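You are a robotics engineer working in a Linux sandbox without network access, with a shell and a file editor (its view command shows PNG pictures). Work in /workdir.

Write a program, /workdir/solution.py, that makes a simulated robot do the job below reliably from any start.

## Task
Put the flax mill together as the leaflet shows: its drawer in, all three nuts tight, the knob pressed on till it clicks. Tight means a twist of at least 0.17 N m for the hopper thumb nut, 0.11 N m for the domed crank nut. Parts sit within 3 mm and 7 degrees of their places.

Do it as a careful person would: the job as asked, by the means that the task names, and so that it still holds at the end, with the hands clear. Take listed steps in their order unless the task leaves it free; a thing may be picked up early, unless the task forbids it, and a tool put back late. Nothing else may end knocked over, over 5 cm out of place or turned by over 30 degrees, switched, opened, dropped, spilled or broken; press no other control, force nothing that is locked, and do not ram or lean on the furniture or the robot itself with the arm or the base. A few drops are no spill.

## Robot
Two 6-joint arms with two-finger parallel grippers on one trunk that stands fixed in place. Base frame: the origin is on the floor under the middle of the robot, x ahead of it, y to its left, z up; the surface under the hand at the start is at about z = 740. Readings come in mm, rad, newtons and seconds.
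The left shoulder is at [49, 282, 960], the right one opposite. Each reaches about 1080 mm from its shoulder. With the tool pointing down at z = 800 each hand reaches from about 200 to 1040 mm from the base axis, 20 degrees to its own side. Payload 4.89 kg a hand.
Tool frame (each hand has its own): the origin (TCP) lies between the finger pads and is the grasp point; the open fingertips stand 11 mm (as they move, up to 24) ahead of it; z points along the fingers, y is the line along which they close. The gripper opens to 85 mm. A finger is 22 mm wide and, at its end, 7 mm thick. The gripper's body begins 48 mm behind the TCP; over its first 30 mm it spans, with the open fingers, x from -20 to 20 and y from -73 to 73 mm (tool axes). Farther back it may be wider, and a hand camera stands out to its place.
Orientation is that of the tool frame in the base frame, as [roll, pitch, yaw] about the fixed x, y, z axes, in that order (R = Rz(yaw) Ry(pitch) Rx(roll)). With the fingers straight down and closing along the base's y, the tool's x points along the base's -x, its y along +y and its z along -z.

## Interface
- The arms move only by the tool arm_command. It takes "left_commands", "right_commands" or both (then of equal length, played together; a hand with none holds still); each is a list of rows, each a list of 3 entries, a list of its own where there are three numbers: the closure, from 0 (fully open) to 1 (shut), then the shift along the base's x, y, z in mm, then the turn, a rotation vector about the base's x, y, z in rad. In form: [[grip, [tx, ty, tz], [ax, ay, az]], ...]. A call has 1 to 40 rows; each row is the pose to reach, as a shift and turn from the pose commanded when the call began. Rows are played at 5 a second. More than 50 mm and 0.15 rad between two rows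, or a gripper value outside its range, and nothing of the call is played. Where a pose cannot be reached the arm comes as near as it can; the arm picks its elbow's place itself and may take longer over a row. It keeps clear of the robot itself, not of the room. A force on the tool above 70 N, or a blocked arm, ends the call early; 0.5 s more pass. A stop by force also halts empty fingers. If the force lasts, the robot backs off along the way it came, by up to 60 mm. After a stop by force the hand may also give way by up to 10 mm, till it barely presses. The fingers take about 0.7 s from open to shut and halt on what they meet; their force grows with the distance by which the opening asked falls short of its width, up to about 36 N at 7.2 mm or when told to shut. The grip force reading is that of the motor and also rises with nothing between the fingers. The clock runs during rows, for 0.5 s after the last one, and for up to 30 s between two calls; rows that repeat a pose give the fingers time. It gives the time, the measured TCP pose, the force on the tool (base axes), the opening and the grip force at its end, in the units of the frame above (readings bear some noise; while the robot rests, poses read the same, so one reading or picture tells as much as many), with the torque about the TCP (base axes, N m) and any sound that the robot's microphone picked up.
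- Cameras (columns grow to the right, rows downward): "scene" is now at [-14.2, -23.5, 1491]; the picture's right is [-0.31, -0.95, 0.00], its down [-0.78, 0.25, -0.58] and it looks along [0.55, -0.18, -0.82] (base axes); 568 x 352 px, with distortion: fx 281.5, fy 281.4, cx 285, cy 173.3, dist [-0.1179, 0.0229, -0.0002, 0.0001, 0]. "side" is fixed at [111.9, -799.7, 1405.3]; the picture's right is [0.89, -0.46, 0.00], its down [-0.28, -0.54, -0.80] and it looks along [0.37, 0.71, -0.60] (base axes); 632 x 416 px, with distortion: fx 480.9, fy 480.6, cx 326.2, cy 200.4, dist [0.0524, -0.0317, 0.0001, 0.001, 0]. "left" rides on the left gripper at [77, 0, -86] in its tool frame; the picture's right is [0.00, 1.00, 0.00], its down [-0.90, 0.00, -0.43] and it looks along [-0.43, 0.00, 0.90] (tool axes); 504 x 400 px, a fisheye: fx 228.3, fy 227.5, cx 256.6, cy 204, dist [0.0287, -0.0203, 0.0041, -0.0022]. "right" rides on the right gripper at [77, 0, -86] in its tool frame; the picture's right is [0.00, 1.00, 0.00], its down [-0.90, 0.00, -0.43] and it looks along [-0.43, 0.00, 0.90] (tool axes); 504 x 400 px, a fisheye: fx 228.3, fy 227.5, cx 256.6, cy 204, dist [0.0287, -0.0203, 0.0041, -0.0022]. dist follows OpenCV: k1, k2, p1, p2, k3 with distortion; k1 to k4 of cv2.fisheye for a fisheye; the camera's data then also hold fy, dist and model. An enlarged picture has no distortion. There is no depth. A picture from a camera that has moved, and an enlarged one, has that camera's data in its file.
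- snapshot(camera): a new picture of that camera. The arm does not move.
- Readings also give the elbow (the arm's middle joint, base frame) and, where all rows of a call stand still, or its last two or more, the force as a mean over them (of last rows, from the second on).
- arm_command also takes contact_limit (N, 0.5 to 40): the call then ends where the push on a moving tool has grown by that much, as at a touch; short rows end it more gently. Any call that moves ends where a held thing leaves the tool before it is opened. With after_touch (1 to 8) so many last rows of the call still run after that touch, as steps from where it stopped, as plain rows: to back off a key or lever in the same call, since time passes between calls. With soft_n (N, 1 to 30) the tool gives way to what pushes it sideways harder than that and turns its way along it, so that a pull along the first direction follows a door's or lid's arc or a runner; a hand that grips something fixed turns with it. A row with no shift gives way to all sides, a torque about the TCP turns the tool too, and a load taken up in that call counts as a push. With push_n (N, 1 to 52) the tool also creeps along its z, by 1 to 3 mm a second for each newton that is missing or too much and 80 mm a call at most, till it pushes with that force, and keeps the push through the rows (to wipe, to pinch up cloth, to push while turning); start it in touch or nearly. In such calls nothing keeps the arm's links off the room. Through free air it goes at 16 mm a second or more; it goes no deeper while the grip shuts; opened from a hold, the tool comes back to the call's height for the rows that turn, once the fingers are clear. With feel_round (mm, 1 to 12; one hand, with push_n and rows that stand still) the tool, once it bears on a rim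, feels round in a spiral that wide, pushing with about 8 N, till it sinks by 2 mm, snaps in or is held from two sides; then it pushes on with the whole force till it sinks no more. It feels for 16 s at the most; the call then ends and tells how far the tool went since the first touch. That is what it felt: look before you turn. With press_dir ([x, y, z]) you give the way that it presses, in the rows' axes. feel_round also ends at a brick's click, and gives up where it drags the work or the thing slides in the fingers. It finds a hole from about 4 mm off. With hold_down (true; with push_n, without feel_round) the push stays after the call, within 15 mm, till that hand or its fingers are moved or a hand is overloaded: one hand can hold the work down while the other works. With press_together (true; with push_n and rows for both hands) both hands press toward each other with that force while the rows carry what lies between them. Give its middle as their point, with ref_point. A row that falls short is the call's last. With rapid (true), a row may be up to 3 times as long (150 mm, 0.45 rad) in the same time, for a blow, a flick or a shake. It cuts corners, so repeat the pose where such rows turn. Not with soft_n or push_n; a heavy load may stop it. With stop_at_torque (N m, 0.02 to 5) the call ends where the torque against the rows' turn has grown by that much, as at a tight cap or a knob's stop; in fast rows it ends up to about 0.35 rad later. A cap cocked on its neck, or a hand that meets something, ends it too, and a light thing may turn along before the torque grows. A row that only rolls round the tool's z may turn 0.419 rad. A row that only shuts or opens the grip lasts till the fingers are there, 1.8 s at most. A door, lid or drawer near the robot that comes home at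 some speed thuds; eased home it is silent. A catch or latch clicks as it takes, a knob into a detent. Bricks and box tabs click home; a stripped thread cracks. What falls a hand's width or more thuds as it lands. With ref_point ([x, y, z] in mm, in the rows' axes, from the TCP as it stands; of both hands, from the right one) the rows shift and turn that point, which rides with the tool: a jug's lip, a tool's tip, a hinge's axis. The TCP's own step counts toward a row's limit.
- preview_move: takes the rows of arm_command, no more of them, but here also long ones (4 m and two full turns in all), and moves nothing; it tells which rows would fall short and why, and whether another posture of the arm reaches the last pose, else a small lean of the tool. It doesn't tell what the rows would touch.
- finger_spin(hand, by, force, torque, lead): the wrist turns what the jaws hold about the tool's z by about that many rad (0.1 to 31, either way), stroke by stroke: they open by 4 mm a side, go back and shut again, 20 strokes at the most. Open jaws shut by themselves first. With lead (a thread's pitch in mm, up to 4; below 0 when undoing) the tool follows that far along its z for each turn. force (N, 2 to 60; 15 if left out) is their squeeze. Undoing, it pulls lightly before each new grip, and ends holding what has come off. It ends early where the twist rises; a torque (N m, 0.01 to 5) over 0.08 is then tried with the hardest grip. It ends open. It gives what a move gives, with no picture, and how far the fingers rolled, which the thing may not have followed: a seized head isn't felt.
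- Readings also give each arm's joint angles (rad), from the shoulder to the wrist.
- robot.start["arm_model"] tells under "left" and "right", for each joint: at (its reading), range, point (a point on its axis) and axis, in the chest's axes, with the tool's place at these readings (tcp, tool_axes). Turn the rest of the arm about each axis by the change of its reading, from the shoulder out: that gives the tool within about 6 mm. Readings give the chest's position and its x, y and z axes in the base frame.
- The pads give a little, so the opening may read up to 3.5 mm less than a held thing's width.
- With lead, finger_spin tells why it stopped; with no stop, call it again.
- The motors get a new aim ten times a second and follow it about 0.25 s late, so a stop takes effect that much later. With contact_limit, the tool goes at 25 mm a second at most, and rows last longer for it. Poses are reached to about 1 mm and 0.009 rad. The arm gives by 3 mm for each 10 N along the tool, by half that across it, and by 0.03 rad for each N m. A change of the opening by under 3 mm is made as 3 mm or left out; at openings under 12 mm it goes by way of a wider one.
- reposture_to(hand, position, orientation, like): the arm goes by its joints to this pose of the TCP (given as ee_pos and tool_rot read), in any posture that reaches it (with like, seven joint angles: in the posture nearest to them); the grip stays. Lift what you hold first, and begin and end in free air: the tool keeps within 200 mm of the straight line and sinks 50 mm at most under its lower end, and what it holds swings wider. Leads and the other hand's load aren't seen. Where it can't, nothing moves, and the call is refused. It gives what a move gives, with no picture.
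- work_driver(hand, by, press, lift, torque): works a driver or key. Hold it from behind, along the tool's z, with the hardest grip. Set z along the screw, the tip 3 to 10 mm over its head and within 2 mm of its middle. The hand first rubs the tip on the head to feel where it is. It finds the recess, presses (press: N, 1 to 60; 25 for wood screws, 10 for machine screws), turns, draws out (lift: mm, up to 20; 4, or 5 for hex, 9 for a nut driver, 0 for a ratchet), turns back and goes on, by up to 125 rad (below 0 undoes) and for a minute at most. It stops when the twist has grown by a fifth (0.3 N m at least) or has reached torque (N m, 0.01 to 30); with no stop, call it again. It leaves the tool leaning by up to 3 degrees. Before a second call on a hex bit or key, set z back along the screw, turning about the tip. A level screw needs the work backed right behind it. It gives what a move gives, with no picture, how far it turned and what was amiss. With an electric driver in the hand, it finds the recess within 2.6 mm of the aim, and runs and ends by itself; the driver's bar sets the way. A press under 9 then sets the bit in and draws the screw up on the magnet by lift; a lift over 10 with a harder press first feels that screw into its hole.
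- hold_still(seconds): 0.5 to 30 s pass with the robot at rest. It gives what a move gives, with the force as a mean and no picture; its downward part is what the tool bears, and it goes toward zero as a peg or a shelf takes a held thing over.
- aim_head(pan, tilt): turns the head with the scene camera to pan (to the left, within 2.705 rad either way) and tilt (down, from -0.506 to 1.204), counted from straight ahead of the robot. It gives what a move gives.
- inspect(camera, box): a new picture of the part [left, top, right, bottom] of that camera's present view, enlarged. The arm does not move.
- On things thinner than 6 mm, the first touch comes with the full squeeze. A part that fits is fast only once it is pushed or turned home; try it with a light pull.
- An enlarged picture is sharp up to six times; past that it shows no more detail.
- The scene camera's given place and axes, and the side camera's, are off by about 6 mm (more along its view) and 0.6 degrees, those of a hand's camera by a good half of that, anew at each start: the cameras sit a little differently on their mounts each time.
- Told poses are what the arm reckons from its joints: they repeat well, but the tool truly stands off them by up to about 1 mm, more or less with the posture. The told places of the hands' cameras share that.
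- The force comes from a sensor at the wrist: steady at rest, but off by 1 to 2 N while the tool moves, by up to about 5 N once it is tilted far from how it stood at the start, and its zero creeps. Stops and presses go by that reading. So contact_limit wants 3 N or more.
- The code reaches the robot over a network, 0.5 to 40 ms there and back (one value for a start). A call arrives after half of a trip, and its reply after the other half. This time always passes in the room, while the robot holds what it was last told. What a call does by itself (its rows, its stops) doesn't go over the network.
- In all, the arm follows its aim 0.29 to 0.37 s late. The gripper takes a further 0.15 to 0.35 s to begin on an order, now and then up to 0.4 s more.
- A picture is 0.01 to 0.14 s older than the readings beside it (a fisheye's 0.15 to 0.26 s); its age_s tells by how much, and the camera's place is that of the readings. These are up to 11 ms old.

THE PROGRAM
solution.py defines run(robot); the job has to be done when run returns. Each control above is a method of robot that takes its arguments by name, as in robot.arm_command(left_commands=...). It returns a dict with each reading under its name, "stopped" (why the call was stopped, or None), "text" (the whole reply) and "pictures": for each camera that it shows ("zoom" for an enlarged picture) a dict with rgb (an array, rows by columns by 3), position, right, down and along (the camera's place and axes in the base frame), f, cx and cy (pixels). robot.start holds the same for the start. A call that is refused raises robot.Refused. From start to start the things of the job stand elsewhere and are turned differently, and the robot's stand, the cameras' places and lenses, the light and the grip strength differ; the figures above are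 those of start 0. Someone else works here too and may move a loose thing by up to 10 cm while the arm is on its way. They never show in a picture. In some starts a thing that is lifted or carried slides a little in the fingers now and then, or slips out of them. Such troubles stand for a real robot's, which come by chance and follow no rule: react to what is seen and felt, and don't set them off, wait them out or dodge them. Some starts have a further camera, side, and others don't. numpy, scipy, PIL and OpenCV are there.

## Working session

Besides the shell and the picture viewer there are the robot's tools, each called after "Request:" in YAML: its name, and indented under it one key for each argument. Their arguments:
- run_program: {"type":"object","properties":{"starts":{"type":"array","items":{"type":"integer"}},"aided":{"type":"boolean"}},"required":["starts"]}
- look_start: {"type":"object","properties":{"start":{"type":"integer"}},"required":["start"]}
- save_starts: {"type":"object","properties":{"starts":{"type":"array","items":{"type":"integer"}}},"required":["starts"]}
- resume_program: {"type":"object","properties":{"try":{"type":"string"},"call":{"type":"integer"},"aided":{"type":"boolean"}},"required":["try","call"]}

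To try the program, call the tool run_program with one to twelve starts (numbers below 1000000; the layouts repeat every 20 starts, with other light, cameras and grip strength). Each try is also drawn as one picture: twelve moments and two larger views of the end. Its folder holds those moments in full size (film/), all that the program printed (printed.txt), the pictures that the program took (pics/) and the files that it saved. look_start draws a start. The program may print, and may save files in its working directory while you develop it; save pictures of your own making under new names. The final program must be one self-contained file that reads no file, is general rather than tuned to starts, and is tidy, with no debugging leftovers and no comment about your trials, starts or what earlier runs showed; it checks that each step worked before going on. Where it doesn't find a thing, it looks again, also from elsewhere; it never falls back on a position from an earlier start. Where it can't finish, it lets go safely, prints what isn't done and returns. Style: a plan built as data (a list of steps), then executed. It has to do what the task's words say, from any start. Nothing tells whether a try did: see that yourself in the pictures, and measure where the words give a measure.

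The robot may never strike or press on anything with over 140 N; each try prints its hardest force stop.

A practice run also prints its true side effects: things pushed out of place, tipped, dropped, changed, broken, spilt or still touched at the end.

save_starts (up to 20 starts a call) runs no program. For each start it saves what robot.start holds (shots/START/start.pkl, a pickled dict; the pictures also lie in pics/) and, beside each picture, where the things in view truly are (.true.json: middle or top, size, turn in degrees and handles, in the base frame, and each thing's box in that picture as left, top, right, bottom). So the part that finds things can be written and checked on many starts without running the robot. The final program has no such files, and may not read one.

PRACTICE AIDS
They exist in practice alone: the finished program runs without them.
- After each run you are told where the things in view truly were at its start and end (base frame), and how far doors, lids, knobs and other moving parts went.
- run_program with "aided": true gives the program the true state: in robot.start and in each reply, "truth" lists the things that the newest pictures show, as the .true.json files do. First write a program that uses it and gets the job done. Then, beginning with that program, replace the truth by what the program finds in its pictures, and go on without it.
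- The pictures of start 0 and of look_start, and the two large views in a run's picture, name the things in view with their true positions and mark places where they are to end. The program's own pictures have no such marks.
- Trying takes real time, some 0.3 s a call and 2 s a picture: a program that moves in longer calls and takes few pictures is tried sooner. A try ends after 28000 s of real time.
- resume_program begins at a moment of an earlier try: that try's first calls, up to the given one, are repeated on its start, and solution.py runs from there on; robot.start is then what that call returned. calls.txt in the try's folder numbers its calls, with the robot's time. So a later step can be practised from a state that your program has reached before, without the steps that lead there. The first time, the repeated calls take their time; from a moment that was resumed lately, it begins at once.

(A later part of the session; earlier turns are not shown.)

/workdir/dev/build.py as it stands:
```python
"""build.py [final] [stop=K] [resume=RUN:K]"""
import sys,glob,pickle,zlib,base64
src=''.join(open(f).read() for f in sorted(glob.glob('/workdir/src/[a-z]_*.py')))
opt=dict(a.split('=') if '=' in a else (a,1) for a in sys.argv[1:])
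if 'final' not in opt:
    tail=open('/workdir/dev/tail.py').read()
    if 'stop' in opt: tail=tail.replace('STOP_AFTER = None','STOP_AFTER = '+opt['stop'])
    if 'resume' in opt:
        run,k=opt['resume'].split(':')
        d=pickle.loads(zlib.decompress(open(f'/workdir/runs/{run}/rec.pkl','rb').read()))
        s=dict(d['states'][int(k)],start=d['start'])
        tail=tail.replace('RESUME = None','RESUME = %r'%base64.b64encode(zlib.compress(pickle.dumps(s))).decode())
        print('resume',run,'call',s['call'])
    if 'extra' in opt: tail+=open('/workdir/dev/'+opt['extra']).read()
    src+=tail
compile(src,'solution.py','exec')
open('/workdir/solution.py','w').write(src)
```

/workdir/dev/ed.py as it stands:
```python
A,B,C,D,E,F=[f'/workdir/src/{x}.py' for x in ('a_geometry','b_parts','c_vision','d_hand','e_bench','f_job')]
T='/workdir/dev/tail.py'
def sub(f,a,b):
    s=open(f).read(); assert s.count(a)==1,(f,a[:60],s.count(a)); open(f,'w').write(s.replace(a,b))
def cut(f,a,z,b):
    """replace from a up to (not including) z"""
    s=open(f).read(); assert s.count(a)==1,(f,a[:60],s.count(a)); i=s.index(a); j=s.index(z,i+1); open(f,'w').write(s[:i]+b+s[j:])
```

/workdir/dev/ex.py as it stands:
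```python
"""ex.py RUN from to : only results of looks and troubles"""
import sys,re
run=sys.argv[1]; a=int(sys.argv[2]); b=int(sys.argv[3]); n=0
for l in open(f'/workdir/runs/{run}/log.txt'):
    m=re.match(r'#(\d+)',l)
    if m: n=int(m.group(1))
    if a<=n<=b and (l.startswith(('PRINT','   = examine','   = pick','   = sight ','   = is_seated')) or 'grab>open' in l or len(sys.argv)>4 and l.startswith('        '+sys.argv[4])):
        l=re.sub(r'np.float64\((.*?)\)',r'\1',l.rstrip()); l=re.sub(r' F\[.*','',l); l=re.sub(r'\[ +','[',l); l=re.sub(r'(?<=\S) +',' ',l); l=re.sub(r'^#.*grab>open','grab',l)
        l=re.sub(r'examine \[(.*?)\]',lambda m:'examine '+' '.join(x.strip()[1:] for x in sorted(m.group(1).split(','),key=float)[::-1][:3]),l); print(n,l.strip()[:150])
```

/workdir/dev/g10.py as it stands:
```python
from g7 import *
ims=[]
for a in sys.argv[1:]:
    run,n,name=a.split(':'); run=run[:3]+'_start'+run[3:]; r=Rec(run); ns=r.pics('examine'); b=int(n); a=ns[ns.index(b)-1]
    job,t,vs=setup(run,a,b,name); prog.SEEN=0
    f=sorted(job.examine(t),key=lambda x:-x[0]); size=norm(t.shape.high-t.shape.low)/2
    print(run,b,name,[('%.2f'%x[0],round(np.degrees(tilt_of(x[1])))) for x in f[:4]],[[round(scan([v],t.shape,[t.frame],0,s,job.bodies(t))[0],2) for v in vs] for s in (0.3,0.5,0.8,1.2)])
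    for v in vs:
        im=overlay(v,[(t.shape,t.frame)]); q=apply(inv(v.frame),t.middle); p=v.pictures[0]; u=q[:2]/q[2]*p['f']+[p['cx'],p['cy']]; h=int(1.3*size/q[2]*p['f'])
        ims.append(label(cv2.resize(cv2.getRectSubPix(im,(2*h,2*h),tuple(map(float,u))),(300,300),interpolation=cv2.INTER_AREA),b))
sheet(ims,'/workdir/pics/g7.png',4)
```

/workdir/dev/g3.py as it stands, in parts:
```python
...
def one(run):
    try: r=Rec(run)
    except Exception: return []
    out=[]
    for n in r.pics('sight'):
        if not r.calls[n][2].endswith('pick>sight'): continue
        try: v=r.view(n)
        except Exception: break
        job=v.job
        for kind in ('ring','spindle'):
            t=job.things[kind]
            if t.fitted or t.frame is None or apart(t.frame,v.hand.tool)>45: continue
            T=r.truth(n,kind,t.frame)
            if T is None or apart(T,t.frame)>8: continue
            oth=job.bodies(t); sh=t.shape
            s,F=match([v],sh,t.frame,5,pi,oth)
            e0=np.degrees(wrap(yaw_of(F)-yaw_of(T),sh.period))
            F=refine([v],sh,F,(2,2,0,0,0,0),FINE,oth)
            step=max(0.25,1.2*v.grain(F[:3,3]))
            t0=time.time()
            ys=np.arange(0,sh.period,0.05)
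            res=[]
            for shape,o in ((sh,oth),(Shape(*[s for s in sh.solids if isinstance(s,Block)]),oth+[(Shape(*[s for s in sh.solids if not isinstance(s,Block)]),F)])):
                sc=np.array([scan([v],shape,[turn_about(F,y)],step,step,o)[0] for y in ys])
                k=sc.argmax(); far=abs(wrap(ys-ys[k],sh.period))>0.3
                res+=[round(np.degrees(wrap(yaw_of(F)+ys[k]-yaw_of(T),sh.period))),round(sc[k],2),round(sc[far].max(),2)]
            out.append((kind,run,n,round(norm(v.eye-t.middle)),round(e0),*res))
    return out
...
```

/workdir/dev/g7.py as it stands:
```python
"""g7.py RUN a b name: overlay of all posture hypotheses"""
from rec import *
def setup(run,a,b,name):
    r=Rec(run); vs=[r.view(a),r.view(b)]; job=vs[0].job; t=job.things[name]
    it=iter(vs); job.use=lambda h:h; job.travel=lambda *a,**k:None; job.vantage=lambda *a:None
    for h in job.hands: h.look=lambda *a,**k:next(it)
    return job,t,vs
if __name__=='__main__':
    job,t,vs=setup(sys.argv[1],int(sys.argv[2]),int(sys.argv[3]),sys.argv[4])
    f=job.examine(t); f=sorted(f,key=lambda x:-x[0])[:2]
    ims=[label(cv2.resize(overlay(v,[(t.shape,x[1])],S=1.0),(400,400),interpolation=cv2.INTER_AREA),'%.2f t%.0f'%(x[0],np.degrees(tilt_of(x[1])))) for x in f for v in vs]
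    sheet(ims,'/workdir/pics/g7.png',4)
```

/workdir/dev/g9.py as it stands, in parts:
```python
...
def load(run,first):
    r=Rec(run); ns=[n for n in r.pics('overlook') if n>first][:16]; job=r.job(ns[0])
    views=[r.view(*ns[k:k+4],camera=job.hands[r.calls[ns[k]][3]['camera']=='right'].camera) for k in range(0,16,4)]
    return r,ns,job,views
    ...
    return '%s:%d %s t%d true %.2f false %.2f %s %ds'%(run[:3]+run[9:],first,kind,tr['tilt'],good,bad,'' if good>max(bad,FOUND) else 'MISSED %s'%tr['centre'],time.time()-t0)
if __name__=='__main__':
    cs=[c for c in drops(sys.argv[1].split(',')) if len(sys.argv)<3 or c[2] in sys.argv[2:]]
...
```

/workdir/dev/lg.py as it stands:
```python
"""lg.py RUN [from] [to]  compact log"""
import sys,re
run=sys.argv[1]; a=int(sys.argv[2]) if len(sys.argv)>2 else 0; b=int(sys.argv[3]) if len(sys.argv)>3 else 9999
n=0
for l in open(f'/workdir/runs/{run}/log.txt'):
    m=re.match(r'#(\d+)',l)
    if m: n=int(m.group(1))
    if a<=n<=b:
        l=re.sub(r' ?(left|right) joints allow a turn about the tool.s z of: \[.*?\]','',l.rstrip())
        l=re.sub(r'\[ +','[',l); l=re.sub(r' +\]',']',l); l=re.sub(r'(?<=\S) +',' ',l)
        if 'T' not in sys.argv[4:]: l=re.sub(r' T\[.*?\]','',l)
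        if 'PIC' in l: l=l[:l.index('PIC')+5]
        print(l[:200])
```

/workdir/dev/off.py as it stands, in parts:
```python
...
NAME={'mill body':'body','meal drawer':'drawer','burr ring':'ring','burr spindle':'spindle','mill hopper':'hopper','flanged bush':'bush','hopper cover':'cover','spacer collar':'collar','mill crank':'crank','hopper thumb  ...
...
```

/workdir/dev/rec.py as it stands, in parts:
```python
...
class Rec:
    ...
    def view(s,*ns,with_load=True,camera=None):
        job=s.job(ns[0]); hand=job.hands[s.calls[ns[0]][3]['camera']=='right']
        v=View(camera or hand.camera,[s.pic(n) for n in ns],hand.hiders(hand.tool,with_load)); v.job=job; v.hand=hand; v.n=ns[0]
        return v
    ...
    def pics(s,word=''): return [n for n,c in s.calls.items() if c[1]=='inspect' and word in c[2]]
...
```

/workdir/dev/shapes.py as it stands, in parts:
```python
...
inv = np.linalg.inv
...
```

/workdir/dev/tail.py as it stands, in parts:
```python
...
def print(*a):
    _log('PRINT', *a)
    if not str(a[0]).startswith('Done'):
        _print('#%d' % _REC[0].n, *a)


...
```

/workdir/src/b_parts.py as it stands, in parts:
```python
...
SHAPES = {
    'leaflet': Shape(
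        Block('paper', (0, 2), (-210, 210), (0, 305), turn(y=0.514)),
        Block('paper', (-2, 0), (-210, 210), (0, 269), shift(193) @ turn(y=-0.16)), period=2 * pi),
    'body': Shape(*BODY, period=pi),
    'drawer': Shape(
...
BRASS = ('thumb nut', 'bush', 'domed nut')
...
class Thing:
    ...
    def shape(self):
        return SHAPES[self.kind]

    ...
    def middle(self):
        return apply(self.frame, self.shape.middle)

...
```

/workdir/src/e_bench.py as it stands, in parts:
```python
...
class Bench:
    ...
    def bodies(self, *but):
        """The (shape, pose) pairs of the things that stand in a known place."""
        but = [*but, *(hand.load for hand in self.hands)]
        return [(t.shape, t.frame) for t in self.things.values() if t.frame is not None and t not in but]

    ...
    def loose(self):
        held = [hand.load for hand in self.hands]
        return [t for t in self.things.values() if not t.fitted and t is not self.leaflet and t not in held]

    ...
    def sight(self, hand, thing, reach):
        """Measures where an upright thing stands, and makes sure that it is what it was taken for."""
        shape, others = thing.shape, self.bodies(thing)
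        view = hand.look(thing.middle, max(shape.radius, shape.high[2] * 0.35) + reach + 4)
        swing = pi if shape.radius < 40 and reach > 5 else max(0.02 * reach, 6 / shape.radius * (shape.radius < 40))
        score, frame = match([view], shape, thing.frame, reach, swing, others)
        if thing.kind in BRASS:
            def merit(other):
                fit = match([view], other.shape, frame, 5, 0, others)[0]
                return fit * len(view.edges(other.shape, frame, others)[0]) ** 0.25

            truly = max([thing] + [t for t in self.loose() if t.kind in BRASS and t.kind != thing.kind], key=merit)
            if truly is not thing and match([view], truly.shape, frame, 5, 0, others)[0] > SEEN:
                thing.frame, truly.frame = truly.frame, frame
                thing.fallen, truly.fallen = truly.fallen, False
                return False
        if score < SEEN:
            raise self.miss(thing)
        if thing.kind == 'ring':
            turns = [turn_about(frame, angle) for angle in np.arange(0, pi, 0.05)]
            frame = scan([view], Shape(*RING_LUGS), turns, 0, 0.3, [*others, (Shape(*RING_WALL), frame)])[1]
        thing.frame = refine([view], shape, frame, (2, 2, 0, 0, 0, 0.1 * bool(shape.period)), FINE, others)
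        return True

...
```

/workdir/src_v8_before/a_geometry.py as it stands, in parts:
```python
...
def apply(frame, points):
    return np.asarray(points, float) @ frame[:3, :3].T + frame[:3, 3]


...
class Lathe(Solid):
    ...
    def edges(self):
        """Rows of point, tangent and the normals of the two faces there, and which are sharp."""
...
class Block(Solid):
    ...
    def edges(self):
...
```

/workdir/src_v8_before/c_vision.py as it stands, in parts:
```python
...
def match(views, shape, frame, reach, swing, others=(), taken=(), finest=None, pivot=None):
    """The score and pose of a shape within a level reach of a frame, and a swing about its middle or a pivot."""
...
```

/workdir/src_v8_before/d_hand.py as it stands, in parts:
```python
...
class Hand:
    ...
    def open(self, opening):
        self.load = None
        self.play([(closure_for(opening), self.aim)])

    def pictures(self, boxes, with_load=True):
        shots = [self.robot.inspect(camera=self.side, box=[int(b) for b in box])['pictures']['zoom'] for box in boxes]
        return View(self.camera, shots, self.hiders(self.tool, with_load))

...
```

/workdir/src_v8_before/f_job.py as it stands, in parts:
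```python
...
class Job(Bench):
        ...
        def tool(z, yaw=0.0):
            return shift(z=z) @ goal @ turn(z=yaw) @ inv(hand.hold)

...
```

```bash
cd /workdir/dev; cat > b1.py <<'EOF'
"""collect the brass sights: for each, fits and edge counts of all three kinds, and the true kind"""
from rec import *
from multiprocessing import Pool
def one(run):
    out=[]
    try: r=Rec(run)
    except Exception as e: return out
    for n in r.pics('pick>sight'):
        c=r.calls[n]
        try: v=r.view(n)
        except Exception as e: continue
        job=v.job; hand=v.hand
        p=v.pictures[0]; axis=v.frame[:3,2]
        t=c[4].get('truth') or []; t=t.get('things',t) if isinstance(t,dict) else t
        # thing looked at: the loose thing nearest to the picture's centre
        def off(th):
            q=apply(inv(v.frame),th.middle); return norm(q[:2]/q[2]*p['f']+[p['cx'],p['cy']]-np.array(p['rgb'].shape[1::-1])/2)
        th=min([x for x in job.loose() if x.frame is not None],key=off)
        if th.kind not in BRASS: continue
        ts=[x for x in t if NAME.get(x['name']) in BRASS]
        if not ts: continue
        tr=min(ts,key=lambda x:norm(np.array(x['centre'][:2])-th.middle[:2]))
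        if norm(np.array(tr['centre'][:2])-th.middle[:2])>16 or tr.get('tilt',0)>3: continue
        far=hand.tool[2,3]>830; others=job.bodies(th)
        s,frame=match([v],th.shape,th.frame,16 if far else 5,0,others)
        row={}
        for k in BRASS:
            f,F=match([v],SHAPES[k],frame,5,0,others); row[k]=(f,len(v.edges(SHAPES[k],frame,others)[0]),F)
        out.append((run,n,far,NAME[tr['name']],th.kind,row))
    return out
if __name__=='__main__':
    runs=[os.path.basename(d) for d in sorted(glob.glob('/workdir/runs/*')) if os.path.basename(d)[:3] in sys.argv[1:]]
    with Pool(2) as p: R=sum(p.map(one,runs,1),[])
    pickle.dump(R,open('b1.pkl','wb')); print(len(R))
EOF
time python3 b1.py 020 027 029 030 031
cat > b2.py <<'EOF'
import pickle,numpy as np
R=pickle.load(open('b1.pkl','rb')); B=('thumb nut','bush','domed nut')
for far in (True,False):
    for k in B:
        rs=[r for r in R if r[2]==far and r[3]==k]
        line='%s %-9s n=%d own %.2f..%.2f N%d |'%('far ' if far else 'near',k,len(rs),min(r[5][k][0] for r in rs),max(r[5][k][0] for r in rs),np.median([r[5][k][1] for r in rs]))
        for o in B:
            if o!=k:
                q=np.array([r[5][o][0]/r[5][k][0] for r in rs]); n=np.median([r[5][o][1]/r[5][k][1] for r in rs])
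                line+='  %s: ratio med %.2f max %.2f (N x%.1f)'%(o,np.median(q),q.max(),n)
        print(line)
EOF
python3 b2.py
```

```text
274
far  thumb nut n=54 own 0.39..0.53 N128 |  bush: ratio med 0.52 max 0.57 (N x1.2)  domed nut: ratio med 0.60 max 0.71 (N x0.3)
far  bush      n=57 own 0.45..0.57 N158 |  thumb nut: ratio med 0.68 max 0.77 (N x0.8)  domed nut: ratio med 0.69 max 0.91 (N x0.3)
far  domed nut n=41 own 0.40..0.49 N44 |  thumb nut: ratio med 0.53 max 0.65 (N x2.9)  bush: ratio med 0.56 max 0.67 (N x3.6)
near thumb nut n=52 own 0.39..0.52 N107 |  bush: ratio med 0.51 max 0.58 (N x1.5)  domed nut: ratio med 0.64 max 0.89 (N x0.4)
near bush      n=29 own 0.44..0.53 N162 |  thumb nut: ratio med 0.57 max 0.63 (N x0.7)  domed nut: ratio med 0.91 max 1.23 (N x0.3)
near domed nut n=41 own 0.37..0.46 N46 |  thumb nut: ratio med 0.58 max 0.70 (N x2.3)  bush: ratio med 0.66 max 0.78 (N x3.5)
real	0m19.044s
user	0m34.892s
sys	0m0.355s
```

```bash
cd /workdir/dev; cat > e82.py <<'EOF'
from ed import *
sub(E, """        if thing.kind in BRASS:
            def merit(other):""", """        if thing.kind in BRASS and reach > 5:
            def merit(other):""")
sub(E, "frame, others)[0]) ** 0.25", "frame, others)[0]) ** 0.12")
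EOF
python3 e82.py; python3 ex.py 031_start14 1060 1130 | cut -c1-200 | head -40; python3 lg.py 031_start14 1095 1110 | cut -c1-220 | grep -v preview | head -30
```

```text
1061 PRINT DROPPED crank
1101 = examine .39 .33 .31 crank [651. 219.2 751.8] y-43.2 t90.0 ERR [-11.1 5.2 12.8] y-108.2 tt90
1108 PRINT drop crank: the fingers met something on the way down to the crank.
#1095 t1303 _run>drop>move_aside>examine>park>travel R10 [399.6 -500.2 1089.4] y0 o84.8 F[0.6 0.6 0.1]
#1097 t1306 _run>drop>move_aside>examine>travel L9 [676.9 246.3 897.4] y-0 o84.8 F[1.1 0.8 1.1]
#1098 t1306 _run>drop>move_aside>examine PIC l
#1100 t1311 _run>drop>move_aside>examine>travel L21 [676.7 246.1 897.7] y-150 o84.8 F[2. 0.4 0.4]
#1101 t1311 _run>drop>move_aside>examine PIC l
   = examine [np.float64(0.16), np.float64(0.13), np.float64(0.16), np.float64(0.12), np.float64(0.19), np.float64(0.13), np.float64(0.17), np.float64(0.13), np.float64(0.16), np.float64(0.12), np.flo
#1103 t1345 _run>drop>move_aside>park>travel L19 [399.5 499.8 1090.7] y-0 o84.8 F[1.5 0.2 0.2]
#1106 t1349 _run>drop>move_aside>travel L16 [703.3 274.5 793.2] y-24 o26.0 F[1.5 0.8 0.7]
#1108 t1352 _run>drop>move_aside>grab L4 [704.2 274.4 774.1] y-25 o26.0 F[2.1 0.9 0.2] contact=5 STOP 4 (left): TOUCH
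PRINT drop crank: the fingers met something on the way down to the crank.
#1110 t1357 _run>start_afresh>let_go L3 [703.8 274.3 886.5] y-25 o26.0 F[1.3 0.4 0.] contact=30
```

```bash
cd /workdir/dev; cat g6.py | head -30; ls -la cases.pkl; python3 -c "
import pickle
c=pickle.load(open('cases.pkl','rb')); print(len(c), sorted({x[0] for x in c}))"
```

```text
"""collect the examine pairs of the runs"""
from rec import *
cases=[]
for d in sorted(glob.glob('/workdir/runs/0*')):
    if os.path.basename(d)[:3] not in sys.argv[1:] : continue
    r=Rec(os.path.basename(d)); ns=[n for n in r.pics('examine')]
    for a,b in zip(ns[::2],ns[1::2]):
        vs=[r.view(a),r.view(b)]; job=vs[0].job; ray=vs[0].pictures[0]
        def off(t):
            q=apply(inv(vs[0].frame),t.middle); return norm(q[:2]/q[2]*ray['f']+[ray['cx'],ray['cy']]-np.array(ray['rgb'].shape[1::-1])/2) if q[2]>0 else 1e9
        t=min([t for t in job.loose() if t.frame is not None],key=off)
        if not t.fallen: continue
        tr=[x for n in (a,b) for x in r.calls[n][4]['truth'] if NAME.get(x['name'])==t.kind]
        tr=min(tr,key=lambda x:norm(x['centre']-t.middle)) if tr else None
        name=next(n for n,x in job.things.items() if x is t)
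        cases.append((os.path.basename(d),a,b,name,tr and tr['tilt'],tr and tr['centre'],tr and round(norm(tr['centre']-t.middle))))
        print(cases[-1])
pickle.dump(cases,open('cases.pkl','wb'))
-rw-r--r-- 1 agent agent 9938 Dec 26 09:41 cases.pkl
173 ['027_start19', '027_start20', '027_start22', '027_start25', '027_start26', '027_start28', '027_start30', '027_start9', '029_start11', '029_start12', '029_start13', '029_start3']
```

```bash
cd /workdir/dev; python3 g10.py 03114:1101:crank 03112:648:collar 2>&1 | cut -c1-250
```

```text
031_start14 1101 crank [('0.40', 90), ('0.33', 112), ('0.32', 90), ('0.31', 92)] [[0.27, 0.28], [0.29, 0.3], [0.3, 0.35], [0.34, 0.34]]
031_start12 648 collar [('0.24', 90), ('0.22', 90), ('0.18', 90), ('0.15', 0)] [[0.26, 0.3], [0.25, 0.3], [0.22, 0.27], [0.2, 0.22]]
```

View /workdir/pics/g7.png

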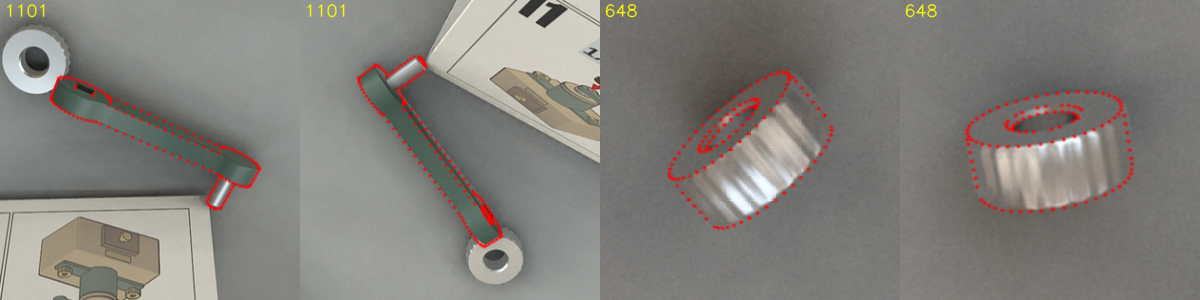

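```bash
cd /workdir/dev; cp g8.pkl g8_old.pkl; python3 g6.py 027 029 030 031 > /dev/null; (time OMP_NUM_THREADS=1 python3 g8.py) > g8.out 2>&1; cut -c1-330 g8.out
```

```text
Still running in the background as job /tmp/bash_jobs.1000/c6ea18100bb3 (pid 16646).
```

```bash
cd /workdir/dev; cut -c1-260 g8.out | head -70
```

```text
multiprocessing.pool.RemoteTraceback: 
"""
Traceback (most recent call last):
  File "/workdir/dev/g8.py", line 11, in one
    f=job.examine(t); k=int(np.argmax([x[0] for x in f])); others=job.bodies(t)
  File "prog", line 1284, in examine
prog.Trouble: the bush is not where it was
"""

The above exception was the direct cause of the following exception:

Traceback (most recent call last):
  File "/workdir/dev/g8.py", line 19, in <module>
    with Pool(2) as p: R=p.map(one,keep,1)
                         ~~~~~^^^^^^^^^^^^
prog.Trouble: the bush is not where it was

real	23m16.620s
user	45m39.485s
sys	0m1.033s
```

```bash
cd /workdir/dev; sed -i 's/prog.SEEN=0/prog.SEEN=prog.FOUND=0/' g8.py g10.py; python3 build.py
```

```text
(no output)
```

Request:
run_program:
  starts: [43,51,52,53,54,55,56,57,58]
  aided: true

```text
start 43: the program ran to its end; ended at 850 s after 582 calls; force stops 0; side effects: none; picture: runs/032_start43/film.png
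truly, at the start (base frame, mm): mill body middle [584.0, -65.0, 789.0], turned -97.0 degrees; burr ring middle [377.0, -25.0, 751.0], turned -154.0 degrees; burr spindle middle [679.0, -52.0, 792.0], turned 14.0 degrees; mill hopper middle [616.0, 141.0, 766.0], turned -110.0 degrees; flanged bush middle [504.0, -216.0, 751.0], turned 20.0 degrees; hopper cover middle [388.0, -146.0, 744.0], turned -82.0 degrees; spacer collar middle [513.0, -338.0, 745.0], turned 176.0 degrees; mill crank middle [381.0, -348.0, 752.0], turned 85.0 degrees; meal drawer middle [460.0, 212.0, 761.0], turned -176.0 degrees; hopper thumb nut middle [679.0, -177.0, 747.0], turned 75.0 degrees; hopper thumb nut middle [624.0, -258.0, 747.0], turned 70.0 degrees; domed crank nut middle [545.0, -233.0, 749.0], turned 1.0 degrees; crank knob middle [596.0, -310.0, 756.0], turned 165.0 degrees; leaflet middle [850.0, -72.0, 873.0], turned -87.0 degrees
truly, at the end (base frame, mm): mill body middle [582.0, -66.0, 789.0], turned -98.0 degrees; burr ring middle [582.0, -66.0, 819.0], turned -96.0 degrees; burr spindle middle [582.0, -66.0, 860.0], turned 46.0 degrees; mill hopper middle [582.0, -66.0, 846.0], turned -97.0 degrees; flanged bush middle [583.0, -66.0, 871.0], turned 26.0 degrees; hopper cover middle [582.0, -66.0, 876.0], turned -89.0 degrees; spacer collar middle [526.0, -315.0, 745.0], turned 180.0 degrees; mill crank middle [381.0, -348.0, 752.0], turned 85.0 degrees; meal drawer middle [562.0, -64.0, 773.0], turned -97.0 degrees; hopper thumb nut middle [573.0, -132.0, 833.0], turned -23.0 degrees; hopper thumb nut middle [591.0, -1.0, 833.0], turned -35.0 degrees; domed crank nut middle [545.0, -233.0, 749.0], turned 1.0 degrees; crank knob middle [596.0, -310.0, 756.0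], turned 165.0 degrees
#182 Trying to start the first thumb nut: the thumb nut has left the fingers.
#463 Trying to put the spacer collar on: the collar has left the fingers.
#509 Trying to put the spacer collar on: the way is out of the left arm's reach.
#518 Trying to put the spacer collar on: the way is out of the left arm's reach.
#527 Trying to put the spacer collar on: the way is out of the left arm's reach.
#536 Trying to put the spacer collar on: the way is out of the left arm's reach.
#545 Trying to put the spacer collar on: the way is out of the left arm's reach.
#554 Trying to put the spacer collar on: the way is out of the left arm's reach.
#563 Trying to put the spacer collar on: the way is out of the left arm's reach.
#572 Trying to put the spacer collar on: the way is out of the left arm's reach.
#582 Not done: put the spacer collar on; put the crank on; start the domed nut; tighten the domed nut; set the knob on its pin; swing the crank to where the leaflet shows it; press the knob till it clicks; level the crank; take the hands away.
last step 12 calls 582 clock 849.6 MB 246

start 51: the program ran to its end; ended at 1617 s after 1357 calls; force stops 0; side effects: none; picture: runs/032_start51/film.png
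truly, at the start (base frame, mm): mill body middle [589.0, 89.0, 789.0], turned 76.0 degrees; burr ring middle [506.0, -81.0, 751.0], turned -93.0 degrees; burr spindle middle [695.0, 12.0, 792.0], turned 123.0 degrees; mill hopper middle [703.0, 349.0, 766.0], turned -137.0 degrees; flanged bush middle [705.0, -84.0, 751.0], turned 92.0 degrees; hopper cover middle [481.0, -188.0, 744.0], turned -154.0 degrees; spacer collar middle [646.0, 214.0, 745.0], turned 19.0 degrees; mill crank middle [741.0, -307.0, 752.0], turned -68.0 degrees; meal drawer middle [464.0, 267.0, 761.0], turned 15.0 degrees; hopper thumb nut middle [442.0, -85.0, 747.0], turned -153.0 degrees; hopper thumb nut middle [447.0, 74.0, 747.0], turned 22.0 degrees; domed crank nut middle [584.0, -231.0, 749.0], turned 174.0 degrees; crank knob middle [415.0, -318.0, 756.0], turned 116.0 degrees; leaflet middle [912.0, 68.0, 873.0], turned -85.0 degrees
truly, at the end (base frame, mm): mill body middle [586.0, 89.0, 789.0], turned 76.0 degrees; burr ring middle [586.0, 88.0, 819.0], turned -104.0 degrees; burr spindle middle [586.0, 90.0, 861.0], turned 81.0 degrees; mill hopper middle [586.0, 89.0, 846.0], turned -104.0 degrees; flanged bush middle [586.0, 90.0, 872.0], turned 108.0 degrees; hopper cover middle [586.0, 89.0, 876.0], turned -137.0 degrees; spacer collar middle [586.0, 91.0, 888.0], turned 2.0 degrees; mill crank middle [592.0, 128.0, 901.0], turned 81.0 degrees; meal drawer middle [605.0, 85.0, 773.0], turned 76.0 degrees; hopper thumb nut middle [602.0, 153.0, 833.0], turned -156.0 degrees; hopper thumb nut middle [570.0, 25.0, 833.0], turned -65.0 degrees; domed crank nut middle [586.0, 91.0, 912.0], turned -69.0 degrees; crank knob middle [598.0, 164.0, 909.0], turned 172.0 degrees
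#166 Trying to put the hopper on: the hopper is not where it was.
#567 Trying to press the knob till it clicks: the knob did not click.
#645 Trying to press the knob till it clicks: the knob did not click.
#745 Trying to press the knob till it clicks: the knob did not click.
#845 Trying to press the knob till it clicks: the knob did not click.
#945 Trying to press the knob till it clicks: the knob did not click.
#1045 Trying to press the knob till it clicks: the knob did not click.
#1145 Trying to press the knob till it clicks: the knob did not click.
#1247 Trying to press the knob till it clicks: the knob did not click.
#1347 Trying to press the knob till it clicks: the knob did not click.
#1357 Not done: press the knob till it clicks; level the crank; take the hands away.
last step 18 calls 1357 clock 1617.3 MB 379

start 52: the program ran to its end; ended at 987 s after 572 calls; force stops 0; side effects: none; picture: runs/032_start52/film.png
truly, at the start (base frame, mm): mill body middle [474.0, 55.0, 789.0], turned -161.0 degrees; burr ring middle [365.0, 201.0, 751.0], turned 148.0 degrees; burr spindle middle [336.0, 17.0, 792.0], turned 132.0 degrees; mill hopper middle [552.0, 264.0, 766.0], turned -94.0 degrees; flanged bush middle [632.0, -54.0, 751.0], turned 4.0 degrees; hopper cover middle [608.0, -241.0, 744.0], turned 99.0 degrees; spacer collar middle [422.0, -75.0, 745.0], turned 82.0 degrees; mill crank middle [565.0, -110.0, 752.0], turned -24.0 degrees; meal drawer middle [405.0, 342.0, 761.0], turned 62.0 degrees; hopper thumb nut middle [518.0, -213.0, 747.0], turned -110.0 degrees; hopper thumb nut middle [342.0, 104.0, 747.0], turned 134.0 degrees; domed crank nut middle [318.0, -45.0, 749.0], turned -173.0 degrees; crank knob middle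 [424.0, -256.0, 756.0], turned -102.0 degrees; leaflet middle [804.0, 33.0, 873.0], turned -92.0 degrees
truly, at the end (base frame, mm): mill body middle [473.0, 55.0, 789.0], turned -160.0 degrees; burr ring middle [473.0, 55.0, 819.0], turned -161.0 degrees; burr spindle middle [473.0, 55.0, 860.0], turned 109.0 degrees; mill hopper middle [473.0, 56.0, 846.0], turned -160.0 degrees; flanged bush middle [473.0, 55.0, 872.0], turned 24.0 degrees; hopper cover middle [473.0, 55.0, 876.0], turned 141.0 degrees; spacer collar middle [472.0, 55.0, 888.0], turned 100.0 degrees; mill crank middle [437.0, 43.0, 903.0], turned -161.0 degrees; meal drawer middle [465.0, 73.0, 773.0], turned -160.0 degrees; hopper thumb nut middle [411.0, 32.0, 833.0], turned -102.0 degrees; hopper thumb nut middle [535.0, 78.0, 833.0], turned -175.0 degrees; domed crank nut middle [472.0, 55.0, 911.0], turned -126.0 degrees; crank knob middle [403.0, 31.0, 913.0], turned -69.0 degrees
last step 20 calls 572 clock 987.0 MB 257

start 53: the program ran to its end; ended at 1220 s after 796 calls; force stops 0; side effects: none; picture: runs/032_start53/film.png
truly, at the start (base frame, mm): mill body middle [566.0, 18.0, 789.0], turned -169.0 degrees; burr ring middle [420.0, 149.0, 751.0], turned 86.0 degrees; burr spindle middle [447.0, 260.0, 792.0], turned -66.0 degrees; mill hopper middle [551.0, 273.0, 766.0], turned -106.0 degrees; flanged bush middle [337.0, 153.0, 751.0], turned -91.0 degrees; hopper cover middle [406.0, -49.0, 744.0], turned -15.0 degrees; spacer collar middle [508.0, 157.0, 745.0], turned -153.0 degrees; mill crank middle [690.0, -156.0, 752.0], turned 83.0 degrees; meal drawer middle [591.0, 499.0, 761.0], turned 125.0 degrees; hopper thumb nut middle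 [400.0, -263.0, 747.0], turned -95.0 degrees; hopper thumb nut middle [585.0, 137.0, 747.0], turned 22.0 degrees; domed crank nut middle [445.0, -191.0, 749.0], turned -53.0 degrees; crank knob middle [520.0, -213.0, 756.0], turned 92.0 degrees; leaflet middle [809.0, 157.0, 873.0], turned -96.0 degrees
truly, at the end (base frame, mm): mill body middle [566.0, 20.0, 789.0], turned -168.0 degrees; burr ring middle [566.0, 19.0, 819.0], turned 10.0 degrees; burr spindle middle [566.0, 20.0, 860.0], turned -78.0 degrees; mill hopper middle [567.0, 20.0, 846.0], turned -168.0 degrees; flanged bush middle [566.0, 20.0, 871.0], turned -92.0 degrees; hopper cover middle [566.0, 20.0, 876.0], turned -19.0 degrees; spacer collar middle [566.0, 19.0, 888.0], turned -108.0 degrees; mill crank middle [530.0, 12.0, 903.0], turned -168.0 degrees; meal drawer middle [562.0, 40.0, 773.0], turned -168.0 degrees; hopper thumb nut middle [501.0, 6.0, 833.0], turned -97.0 degrees; hopper thumb nut middle [630.0, 34.0, 833.0], turned -67.0 degrees; domed crank nut middle [566.0, 19.0, 911.0], turned 158.0 degrees; crank knob middle [494.0, 5.0, 914.0], turned 122.0 degrees; orange ring cup middle [390.0, -770.0, 754.0], turned -90.0 degrees; pink ring cup middle [495.0, -770.0, 754.0], turned -90.0 degrees
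#213 Trying to put the hopper on: the hopper has left the fingers.
#351 Trying to start the second thumb nut: the thumb nut is not where it was.
#579 Trying to put the spacer collar on: the collar has left the fingers.
last step 20 calls 796 clock 1220.3 MB 268

start 54: the program ran to its end; ended at 878 s after 524 calls; force stops 0; side effects: none; picture: runs/032_start54/film.png
truly, at the start (base frame, mm): mill body middle [420.0, 66.0, 789.0], turned 9.0 degrees; burr ring middle [349.0, 183.0, 751.0], turned 70.0 degrees; burr spindle middle [652.0, 65.0, 792.0], turned 1.0 degrees; mill hopper middle [541.0, 310.0, 766.0], turned 64.0 degrees; flanged bush middle [570.0, -114.0, 751.0], turned 61.0 degrees; hopper cover middle [480.0, -151.0, 744.0], turned 98.0 degrees; spacer collar middle [552.0, 103.0, 745.0], turned -45.0 degrees; mill crank middle [355.0, -82.0, 752.0], turned -54.0 degrees; meal drawer middle [393.0, 310.0, 761.0], turned -12.0 degrees; hopper thumb nut middle [623.0, -65.0, 747.0], turned 91.0 degrees; hopper thumb nut middle [444.0, -215.0, 747.0], turned 62.0 degrees; domed crank nut middle [578.0, -8.0, 749.0], turned 144.0 degrees; crank knob middle [646.0, -118.0, 756.0], turned -142.0 degrees; leaflet middle [801.0, 64.0, 873.0], turned -89.0 degrees
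truly, at the end (base frame, mm): mill body middle [420.0, 66.0, 789.0], turned 9.0 degrees; burr ring middle [420.0, 66.0, 819.0], turned 9.0 degrees; burr spindle middle [421.0, 67.0, 860.0], turned 99.0 degrees; mill hopper middle [420.0, 67.0, 846.0], turned 9.0 degrees; flanged bush middle [421.0, 67.0, 872.0], turned 85.0 degrees; hopper cover middle [420.0, 67.0, 876.0], turned 122.0 degrees; spacer collar middle [421.0, 67.0, 888.0], turned -35.0 degrees; mill crank middle [458.0, 73.0, 902.0], turned 9.0 degrees; meal drawer middle [423.0, 47.0, 773.0], turned 9.0 degrees; hopper thumb nut middle [355.0, 56.0, 833.0], turned 73.0 degrees; hopper thumb nut middle [485.0, 77.0, 833.0], turned 79.0 degrees; domed crank nut middle [422.0, 68.0, 911.0], turned 5.0 degrees; crank knob middle [494.0, 78.0, 912.0], turned -117.0 degrees
#146 Trying to put the hopper on: the hopper is not where it was.
last step 20 calls 524 clock 878.0 MB 264

start 55: the program ran to its end; ended at 1142 s after 762 calls; force stops 0; side effects: none; picture: runs/032_start55/film.png
truly, at the start (base frame, mm): mill body middle [532.0, -62.0, 789.0], turned -33.0 degrees; burr ring middle [448.0, 85.0, 751.0], turned -174.0 degrees; burr spindle middle [445.0, -181.0, 792.0], turned -87.0 degrees; mill hopper middle [678.0, 261.0, 766.0], turned -121.0 degrees; flanged bush middle [385.0, -33.0, 751.0], turned 7.0 degrees; hopper cover middle [640.0, -214.0, 744.0], turned 89.0 degrees; spacer collar middle [587.0, 92.0, 745.0], turned 74.0 degrees; mill crank middle [419.0, -381.0, 752.0], turned 35.0 degrees; meal drawer middle [420.0, 242.0, 761.0], turned 62.0 degrees; hopper thumb nut middle [555.0, -402.0, 747.0], turned -41.0 degrees; hopper thumb nut middle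 [580.0, -191.0, 747.0], turned 159.0 degrees; domed crank nut middle [448.0, -272.0, 749.0], turned 95.0 degrees; crank knob middle [514.0, -286.0, 756.0], turned 85.0 degrees; leaflet middle [824.0, -167.0, 873.0], turned -92.0 degrees
truly, at the end (base frame, mm): mill body middle [532.0, -62.0, 789.0], turned -33.0 degrees; burr ring middle [532.0, -62.0, 819.0], turned 147.0 degrees; burr spindle middle [533.0, -61.0, 861.0], turned 57.0 degrees; mill hopper middle [532.0, -61.0, 846.0], turned 147.0 degrees; flanged bush middle [533.0, -61.0, 871.0], turned -1.0 degrees; hopper cover middle [532.0, -61.0, 876.0], turned 101.0 degrees; spacer collar middle [533.0, -62.0, 888.0], turned 39.0 degrees; mill crank middle [565.0, -81.0, 902.0], turned -33.0 degrees; meal drawer middle [521.0, -78.0, 773.0], turned -33.0 degrees; hopper thumb nut middle [587.0, -98.0, 833.0], turned -24.0 degrees; hopper thumb nut middle [477.0, -25.0, 833.0], turned 70.0 degrees; domed crank nut middle [534.0, -61.0, 911.0], turned 88.0 degrees; crank knob middle [595.0, -101.0, 912.0], turned 110.0 degrees
#120 Trying to seat the burr ring: the ring is not where it was.
#242 Trying to seat the burr ring: the ring does not go down to its place.
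#524 Trying to put the cover on: the cover has left the fingers.
last step 20 calls 762 clock 1141.9 MB 311

start 56: the program ran to its end; ended at 808 s after 474 calls; force stops 0; side effects: none; picture: runs/032_start56/film.png
truly, at the start (base frame, mm): mill body middle [532.0, -128.0, 789.0], turned -74.0 degrees; burr ring middle [433.0, 194.0, 751.0], turned 148.0 degrees; burr spindle middle [561.0, 32.0, 792.0], turned -166.0 degrees; mill hopper middle [415.0, 350.0, 766.0], turned -170.0 degrees; flanged bush middle [644.0, -308.0, 751.0], turned 12.0 degrees; hopper cover middle [475.0, 49.0, 744.0], turned 96.0 degrees; spacer collar middle [572.0, 103.0, 745.0], turned -78.0 degrees; mill crank middle [674.0, -40.0, 752.0], turned -77.0 degrees; meal drawer middle [600.0, 272.0, 761.0], turned -161.0 degrees; hopper thumb nut middle [377.0, -97.0, 747.0], turned 100.0 degrees; hopper thumb nut middle [412.0, -318.0, 747.0], turned -67.0 degrees; domed crank nut middle [486.0, -333.0, 749.0], turned 177.0 degrees; crank knob middle [436.0, 125.0, 756.0], turned 172.0 degrees; leaflet middle [823.0, -53.0, 873.0], turned -86.0 degrees
truly, at the end (base frame, mm): mill body middle [530.0, -129.0, 789.0], turned -74.0 degrees; burr ring middle [531.0, -129.0, 819.0], turned 107.0 degrees; burr spindle middle [531.0, -129.0, 860.0], turned 19.0 degrees; mill hopper middle [531.0, -129.0, 846.0], turned 107.0 degrees; flanged bush middle [531.0, -129.0, 872.0], turned 26.0 degrees; hopper cover middle [531.0, -129.0, 876.0], turned 90.0 degrees; spacer collar middle [532.0, -130.0, 888.0], turned -81.0 degrees; mill crank middle [543.0, -165.0, 903.0], turned -71.0 degrees; meal drawer middle [511.0, -134.0, 773.0], turned -74.0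 degrees; hopper thumb nut middle [512.0, -65.0, 833.0], turned 0.0 degrees; hopper thumb nut middle [549.0, -192.0, 833.0], turned -57.0 degrees; domed crank nut middle [532.0, -130.0, 911.0], turned -156.0 degrees; crank knob middle [555.0, -199.0, 913.0], turned 163.0 degrees
last step 20 calls 474 clock 807.7 MB 253

start 57: the program ran to its end; ended at 830 s after 520 calls; force stops 0; side effects: none; picture: runs/032_start57/film.png
truly, at the start (base frame, mm): mill body middle [578.0, -45.0, 789.0], turned 93.0 degrees; burr ring middle [717.0, 79.0, 751.0], turned -97.0 degrees; burr spindle middle [509.0, 71.0, 792.0], turned 104.0 degrees; mill hopper middle [643.0, 208.0, 766.0], turned -103.0 degrees; flanged bush middle [594.0, -358.0, 751.0], turned -138.0 degrees; hopper cover middle [568.0, -213.0, 744.0], turned -110.0 degrees; spacer collar middle [391.0, -26.0, 745.0], turned -120.0 degrees; mill crank middle [440.0, -2.0, 752.0], turned 95.0 degrees; meal drawer middle [401.0, 277.0, 761.0], turned 8.0 degrees; hopper thumb nut middle [555.0, 119.0, 747.0], turned -15.0 degrees; hopper thumb nut middle [403.0, -186.0, 747.0], turned -119.0 degrees; domed crank nut middle [401.0, -271.0, 749.0], turned 16.0 degrees; crank knob middle [474.0, -201.0, 756.0], turned 87.0 degrees; leaflet middle [866.0, 54.0, 873.0], turned -91.0 degrees
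truly, at the end (base frame, mm): mill body middle [577.0, -45.0, 789.0], turned 93.0 degrees; burr ring middle [577.0, -46.0, 819.0], turned -89.0 degrees; burr spindle middle [577.0, -45.0, 860.0], turned 1.0 degrees; mill hopper middle [577.0, -46.0, 846.0], turned -87.0 degrees; flanged bush middle [577.0, -45.0, 872.0], turned -105.0 degrees; hopper cover middle [576.0, -45.0, 876.0], turned -101.0 degrees; spacer collar middle [577.0, -45.0, 888.0], turned -134.0 degrees; mill crank middle [576.0, -8.0, 903.0], turned 91.0 degrees; meal drawer middle [597.0, -44.0, 773.0], turned 93.0 degrees; hopper thumb nut middle [580.0, -111.0, 833.0], turned -143.0 degrees; hopper thumb nut middle [574.0, 21.0, 833.0], turned -32.0 degrees; domed crank nut middle [577.0, -44.0, 911.0], turned 151.0 degrees; crank knob middle [575.0, 29.0, 913.0], turned 106.0 degrees
#282 Trying to put the cover on: the cover is not where it was.
last step 20 calls 520 clock 830.3 MB 271

start 58: the program ran to its end; ended at 775 s after 470 calls; force stops 0; side effects: none; picture: runs/032_start58/film.png
truly, at the start (base frame, mm): mill body middle [569.0, -17.0, 789.0], turned -45.0 degrees; burr ring middle [371.0, 73.0, 751.0], turned -45.0 degrees; burr spindle middle [485.0, 158.0, 792.0], turned 87.0 degrees; mill hopper middle [598.0, 287.0, 766.0], turned -129.0 degrees; flanged bush middle [521.0, -196.0, 751.0], turned -103.0 degrees; hopper cover middle [510.0, -374.0, 744.0], turned -25.0 degrees; spacer collar middle [389.0, -329.0, 745.0], turned 120.0 degrees; mill crank middle [535.0, -271.0, 752.0], turned -173.0 degrees; meal drawer middle [373.0, -79.0, 761.0], turned -122.0 degrees; hopper thumb nut middle [650.0, -389.0, 747.0], turned -76.0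 degrees; hopper thumb nut middle [433.0, -390.0, 747.0], turned -50.0 degrees; domed crank nut middle [382.0, -193.0, 749.0], turned -95.0 degrees; crank knob middle [455.0, -274.0, 756.0], turned -111.0 degrees
truly, at the end (base frame, mm): mill body middle [569.0, -17.0, 789.0], turned -45.0 degrees; burr ring middle [569.0, -17.0, 819.0], turned -47.0 degrees; burr spindle middle [570.0, -17.0, 860.0], turned -135.0 degrees; mill hopper middle [569.0, -17.0, 846.0], turned 135.0 degrees; flanged bush middle [570.0, -17.0, 872.0], turned -62.0 degrees; hopper cover middle [570.0, -16.0, 876.0], turned 37.0 degrees; spacer collar middle [570.0, -17.0, 888.0], turned 126.0 degrees; mill crank middle [596.0, -43.0, 903.0], turned -46.0 degrees; meal drawer middle [555.0, -31.0, 773.0], turned -45.0 degrees; hopper thumb nut middle [523.0, 30.0, 833.0], turned -119.0 degrees; hopper thumb nut middle [616.0, -64.0, 833.0], turned -31.0 degrees; domed crank nut middle [571.0, -17.0, 911.0], turned -116.0 degrees; crank knob middle [621.0, -69.0, 913.0], turned -80.0 degrees
last step 20 calls 470 clock 775.4 MB 283
```

```bash
cd /workdir/dev; python3 lg.py 032_start43 455 520 | cut -c1-230 | grep -v "PIC [lr]$" | head -60
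```

```text
#456 t756 pick>travel R12 [513.6 -337.7 781.4] y-0 o40.2 F[-0.5 -0.6 0.7]
      match collar 0.51 moved [0. 0. 0.]
   = sight True collar [513.3 -338.3 740.] y0.0 t0.0 ERR [0.3 -0.3 -0.] y0.0 tt0
#459 t758 pick>grab R4 [513.5 -338.6 765.8] y-0 o40.2 F[-0.7 -0.3 0.7] contact=5
#460 t759 pick>grab>open R1 [513.5 -338.6 765.9] y-0 o26.2 F[-1.1 -0.3 1.1]
      match collar 0.46 moved [0. -0.5 0.]
   = pick True score 0.49 collar [513.3 -338.9 740.] y-0.2 t0.0 ERR [0.3 0.1 -0.] y0.0 tt0 HOLD [0.5 -0.3 20.9]
#463 t761 inspect_host>travel R20 [542.5 -256.3 816.7] y7 o0.0 F[-0.5 -0.8 0.5] STOP 7 (right): the held thing left the tool; the commanded pose is now the measured one
PRINT Trying to put the spacer collar on: the collar has left the fingers.
#465 t762 start_afresh>let_go L1 [399.2 500.6 1090.1] y0 o85.0 F[-0.9 -0.2 -0.1] contact=30
#467 t763 start_afresh>let_go>come_up>travel L1 [399.2 500.6 1090.1] y0 o85.0 F[-1. -0.2 0.3]
#469 t769 start_afresh>let_go R3 [541.8 -256.3 950.6] y6 o0.0 F[-0.6 -0.2 -0.5] contact=30
#471 t770 start_afresh>let_go>come_up>travel R1 [543. -256.5 951.8] y6 o0.0 F[-0.3 -0.4 -0.1]
#473 t772 start_afresh>overlook R10 [519.8 -240. 1190.1] y0 o85.0 F[-0.3 -0.8 -0.3]
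#475 t776 start_afresh>overlook L13 [520. 239.8 1190.] y0 o85.0 F[-1.2 0.5 0.2]
#485 t778 start_afresh>overlook L9 [659.7 149.9 1189.9] y0 o85.0 F[-0.9 0. 0.1]
#487 t781 start_afresh>overlook R9 [660.2 -149.8 1189.7] y0 o85.0 F[-0.7 -0.4 0.4]
   = find_mill True MB 245
   = look_round
        leaflet [756.9 -76.9 740.] y2.6 t0.0 ERR [3.2 0.2 0.] y-0.4 tt0
        body [582. -66.5 740.] y-97.3 t0.0 ERR [-0. -0.5 -0.] y0.7 tt0
        drawer [530.4 -59.8 752.] y-97.3 t0.0 ERR [0.1 0.3 0.] y-0.3 tt0
        hopper [582. -66.5 820.] y82.7 t0.0 ERR [-0. -0.5 -0.] y-0.3 tt0
        cover [582.4 -66.4 872.] y22.7 t0.0 ERR [0.4 -0.4 -0.] y0.0 tt0
        crank [377.3 -384.5 740.] y85.4 t0.0 ERR [-0.7 -1.3 0.] y0.4 tt0
        ring [582. -66.5 808.] y82.6 t0.0 ERR [-0. -0.5 -0.] y-1.4 tt0
        spindle [582.3 -66.7 808.] y47.0 t0.1 ERR [0.3 -0.7 0.] y1.0 tt0
        knob [594.6 -309.3 740.] y-0.0 t0.0 ERR [-1.4 0.7 0.] y0.0 tt0
        collar [868.8 128.4 753.2] y94.3 t90.0 ERR [342.8 443.4 13.2] y0.0 tt0
        thumb nut [590.2 -1.6 825.8] y-136.5 t0.3 ERR [-0.8 -0.6 -0.2] y0.0 tt0
        bush [582.4 -66.4 861.] y-37.5 t0.0 ERR [-0.6 -0.4 -0.] y0.0 tt0
        domed nut [544.6 -233.4 740.] y-0.0 t0.0 ERR [-0.4 -0.4 0.] y0.0 tt0
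        thumb nut [573.4 -131.8 825.9] y-138.0 t0.2 ERR [0.4 0.2 -0.1] y0.0 tt0
STEP 12 put the spacer collar on
#497 t802 park>travel L10 [399.6 500.4 1090.] y0 o85.0 F[-0.9 -0.2 0.5]
#499 t805 is_seated>travel R12 [582.6 -66.3 887.7] y-30 o85.0 F[-0.6 -0.3 0.5]
      match collar 0.04 moved [2.1 2.2 0.]
#502 t810 is_seated>travel R21 [582.6 -66.8 887.2] y-120 o85.0 F[-0.3 -0.3 0.5]
      match collar 0.07 moved [-1.6 -2. 0.]
   = is_seated False collar [868.8 128.4 753.2] y94.3 t90.0 ERR [342.8 443.4 13.2] y0.0 tt0
#505 t815 move_aside>examine>park>travel R19 [399.4 -499.3 1090.] y0 o85.0 F[-0.4 -0.5 0.3]
#507 t819 move_aside>examine>travel L15 [868.6 133.7 976.8] y-30 o85.0 F[-0.8 -0.1 0.2]
#509 t819 move_aside>examine>travel>reaches left hand would fall short: row 3, 4, 5, 6 (row 3: joint 3 at its end (1 is at the shoulder); short by 7.0 mm and 0.209 rad; another posture of the ar
PRINT Trying to put the spacer collar on: the way is out of the left arm's reach.
#511 t820 start_afresh>let_go L1 [868.4 134.1 976.4] y-30 o85.0 F[-0.9 -0.1 0.] contact=30
#513 t821 start_afresh>let_go>come_up>travel L1 [868.4 134.1 976.3] y-30 o85.0 F[-0.9 0. 0.1]
#515 t822 start_afresh>let_go R1 [399.9 -499.7 1089.9] y-0 o85.0 F[-0.1 0. -0.1] contact=30
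#517 t822 start_afresh>let_go>come_up>travel R1 [400.1 -499.8 1089.9] y-0 o85.0 F[-0.5 -0.2 0.5]
#518 t822 start_afresh>overlook>reaches left hand would fall short: row 1 (row 1: joint 3 at its end (1 is at the shoulder); short by 51.0 mm and 0.0 rad; another posture of the arm reaches
PRINT Trying to put the spacer collar on: the way is out of the left arm's reach.
#520 t823 start_afresh>let_go L1 [868.5 134. 976.4] y-30 o85.0 F[-0.9 0. 0.1] contact=30
```

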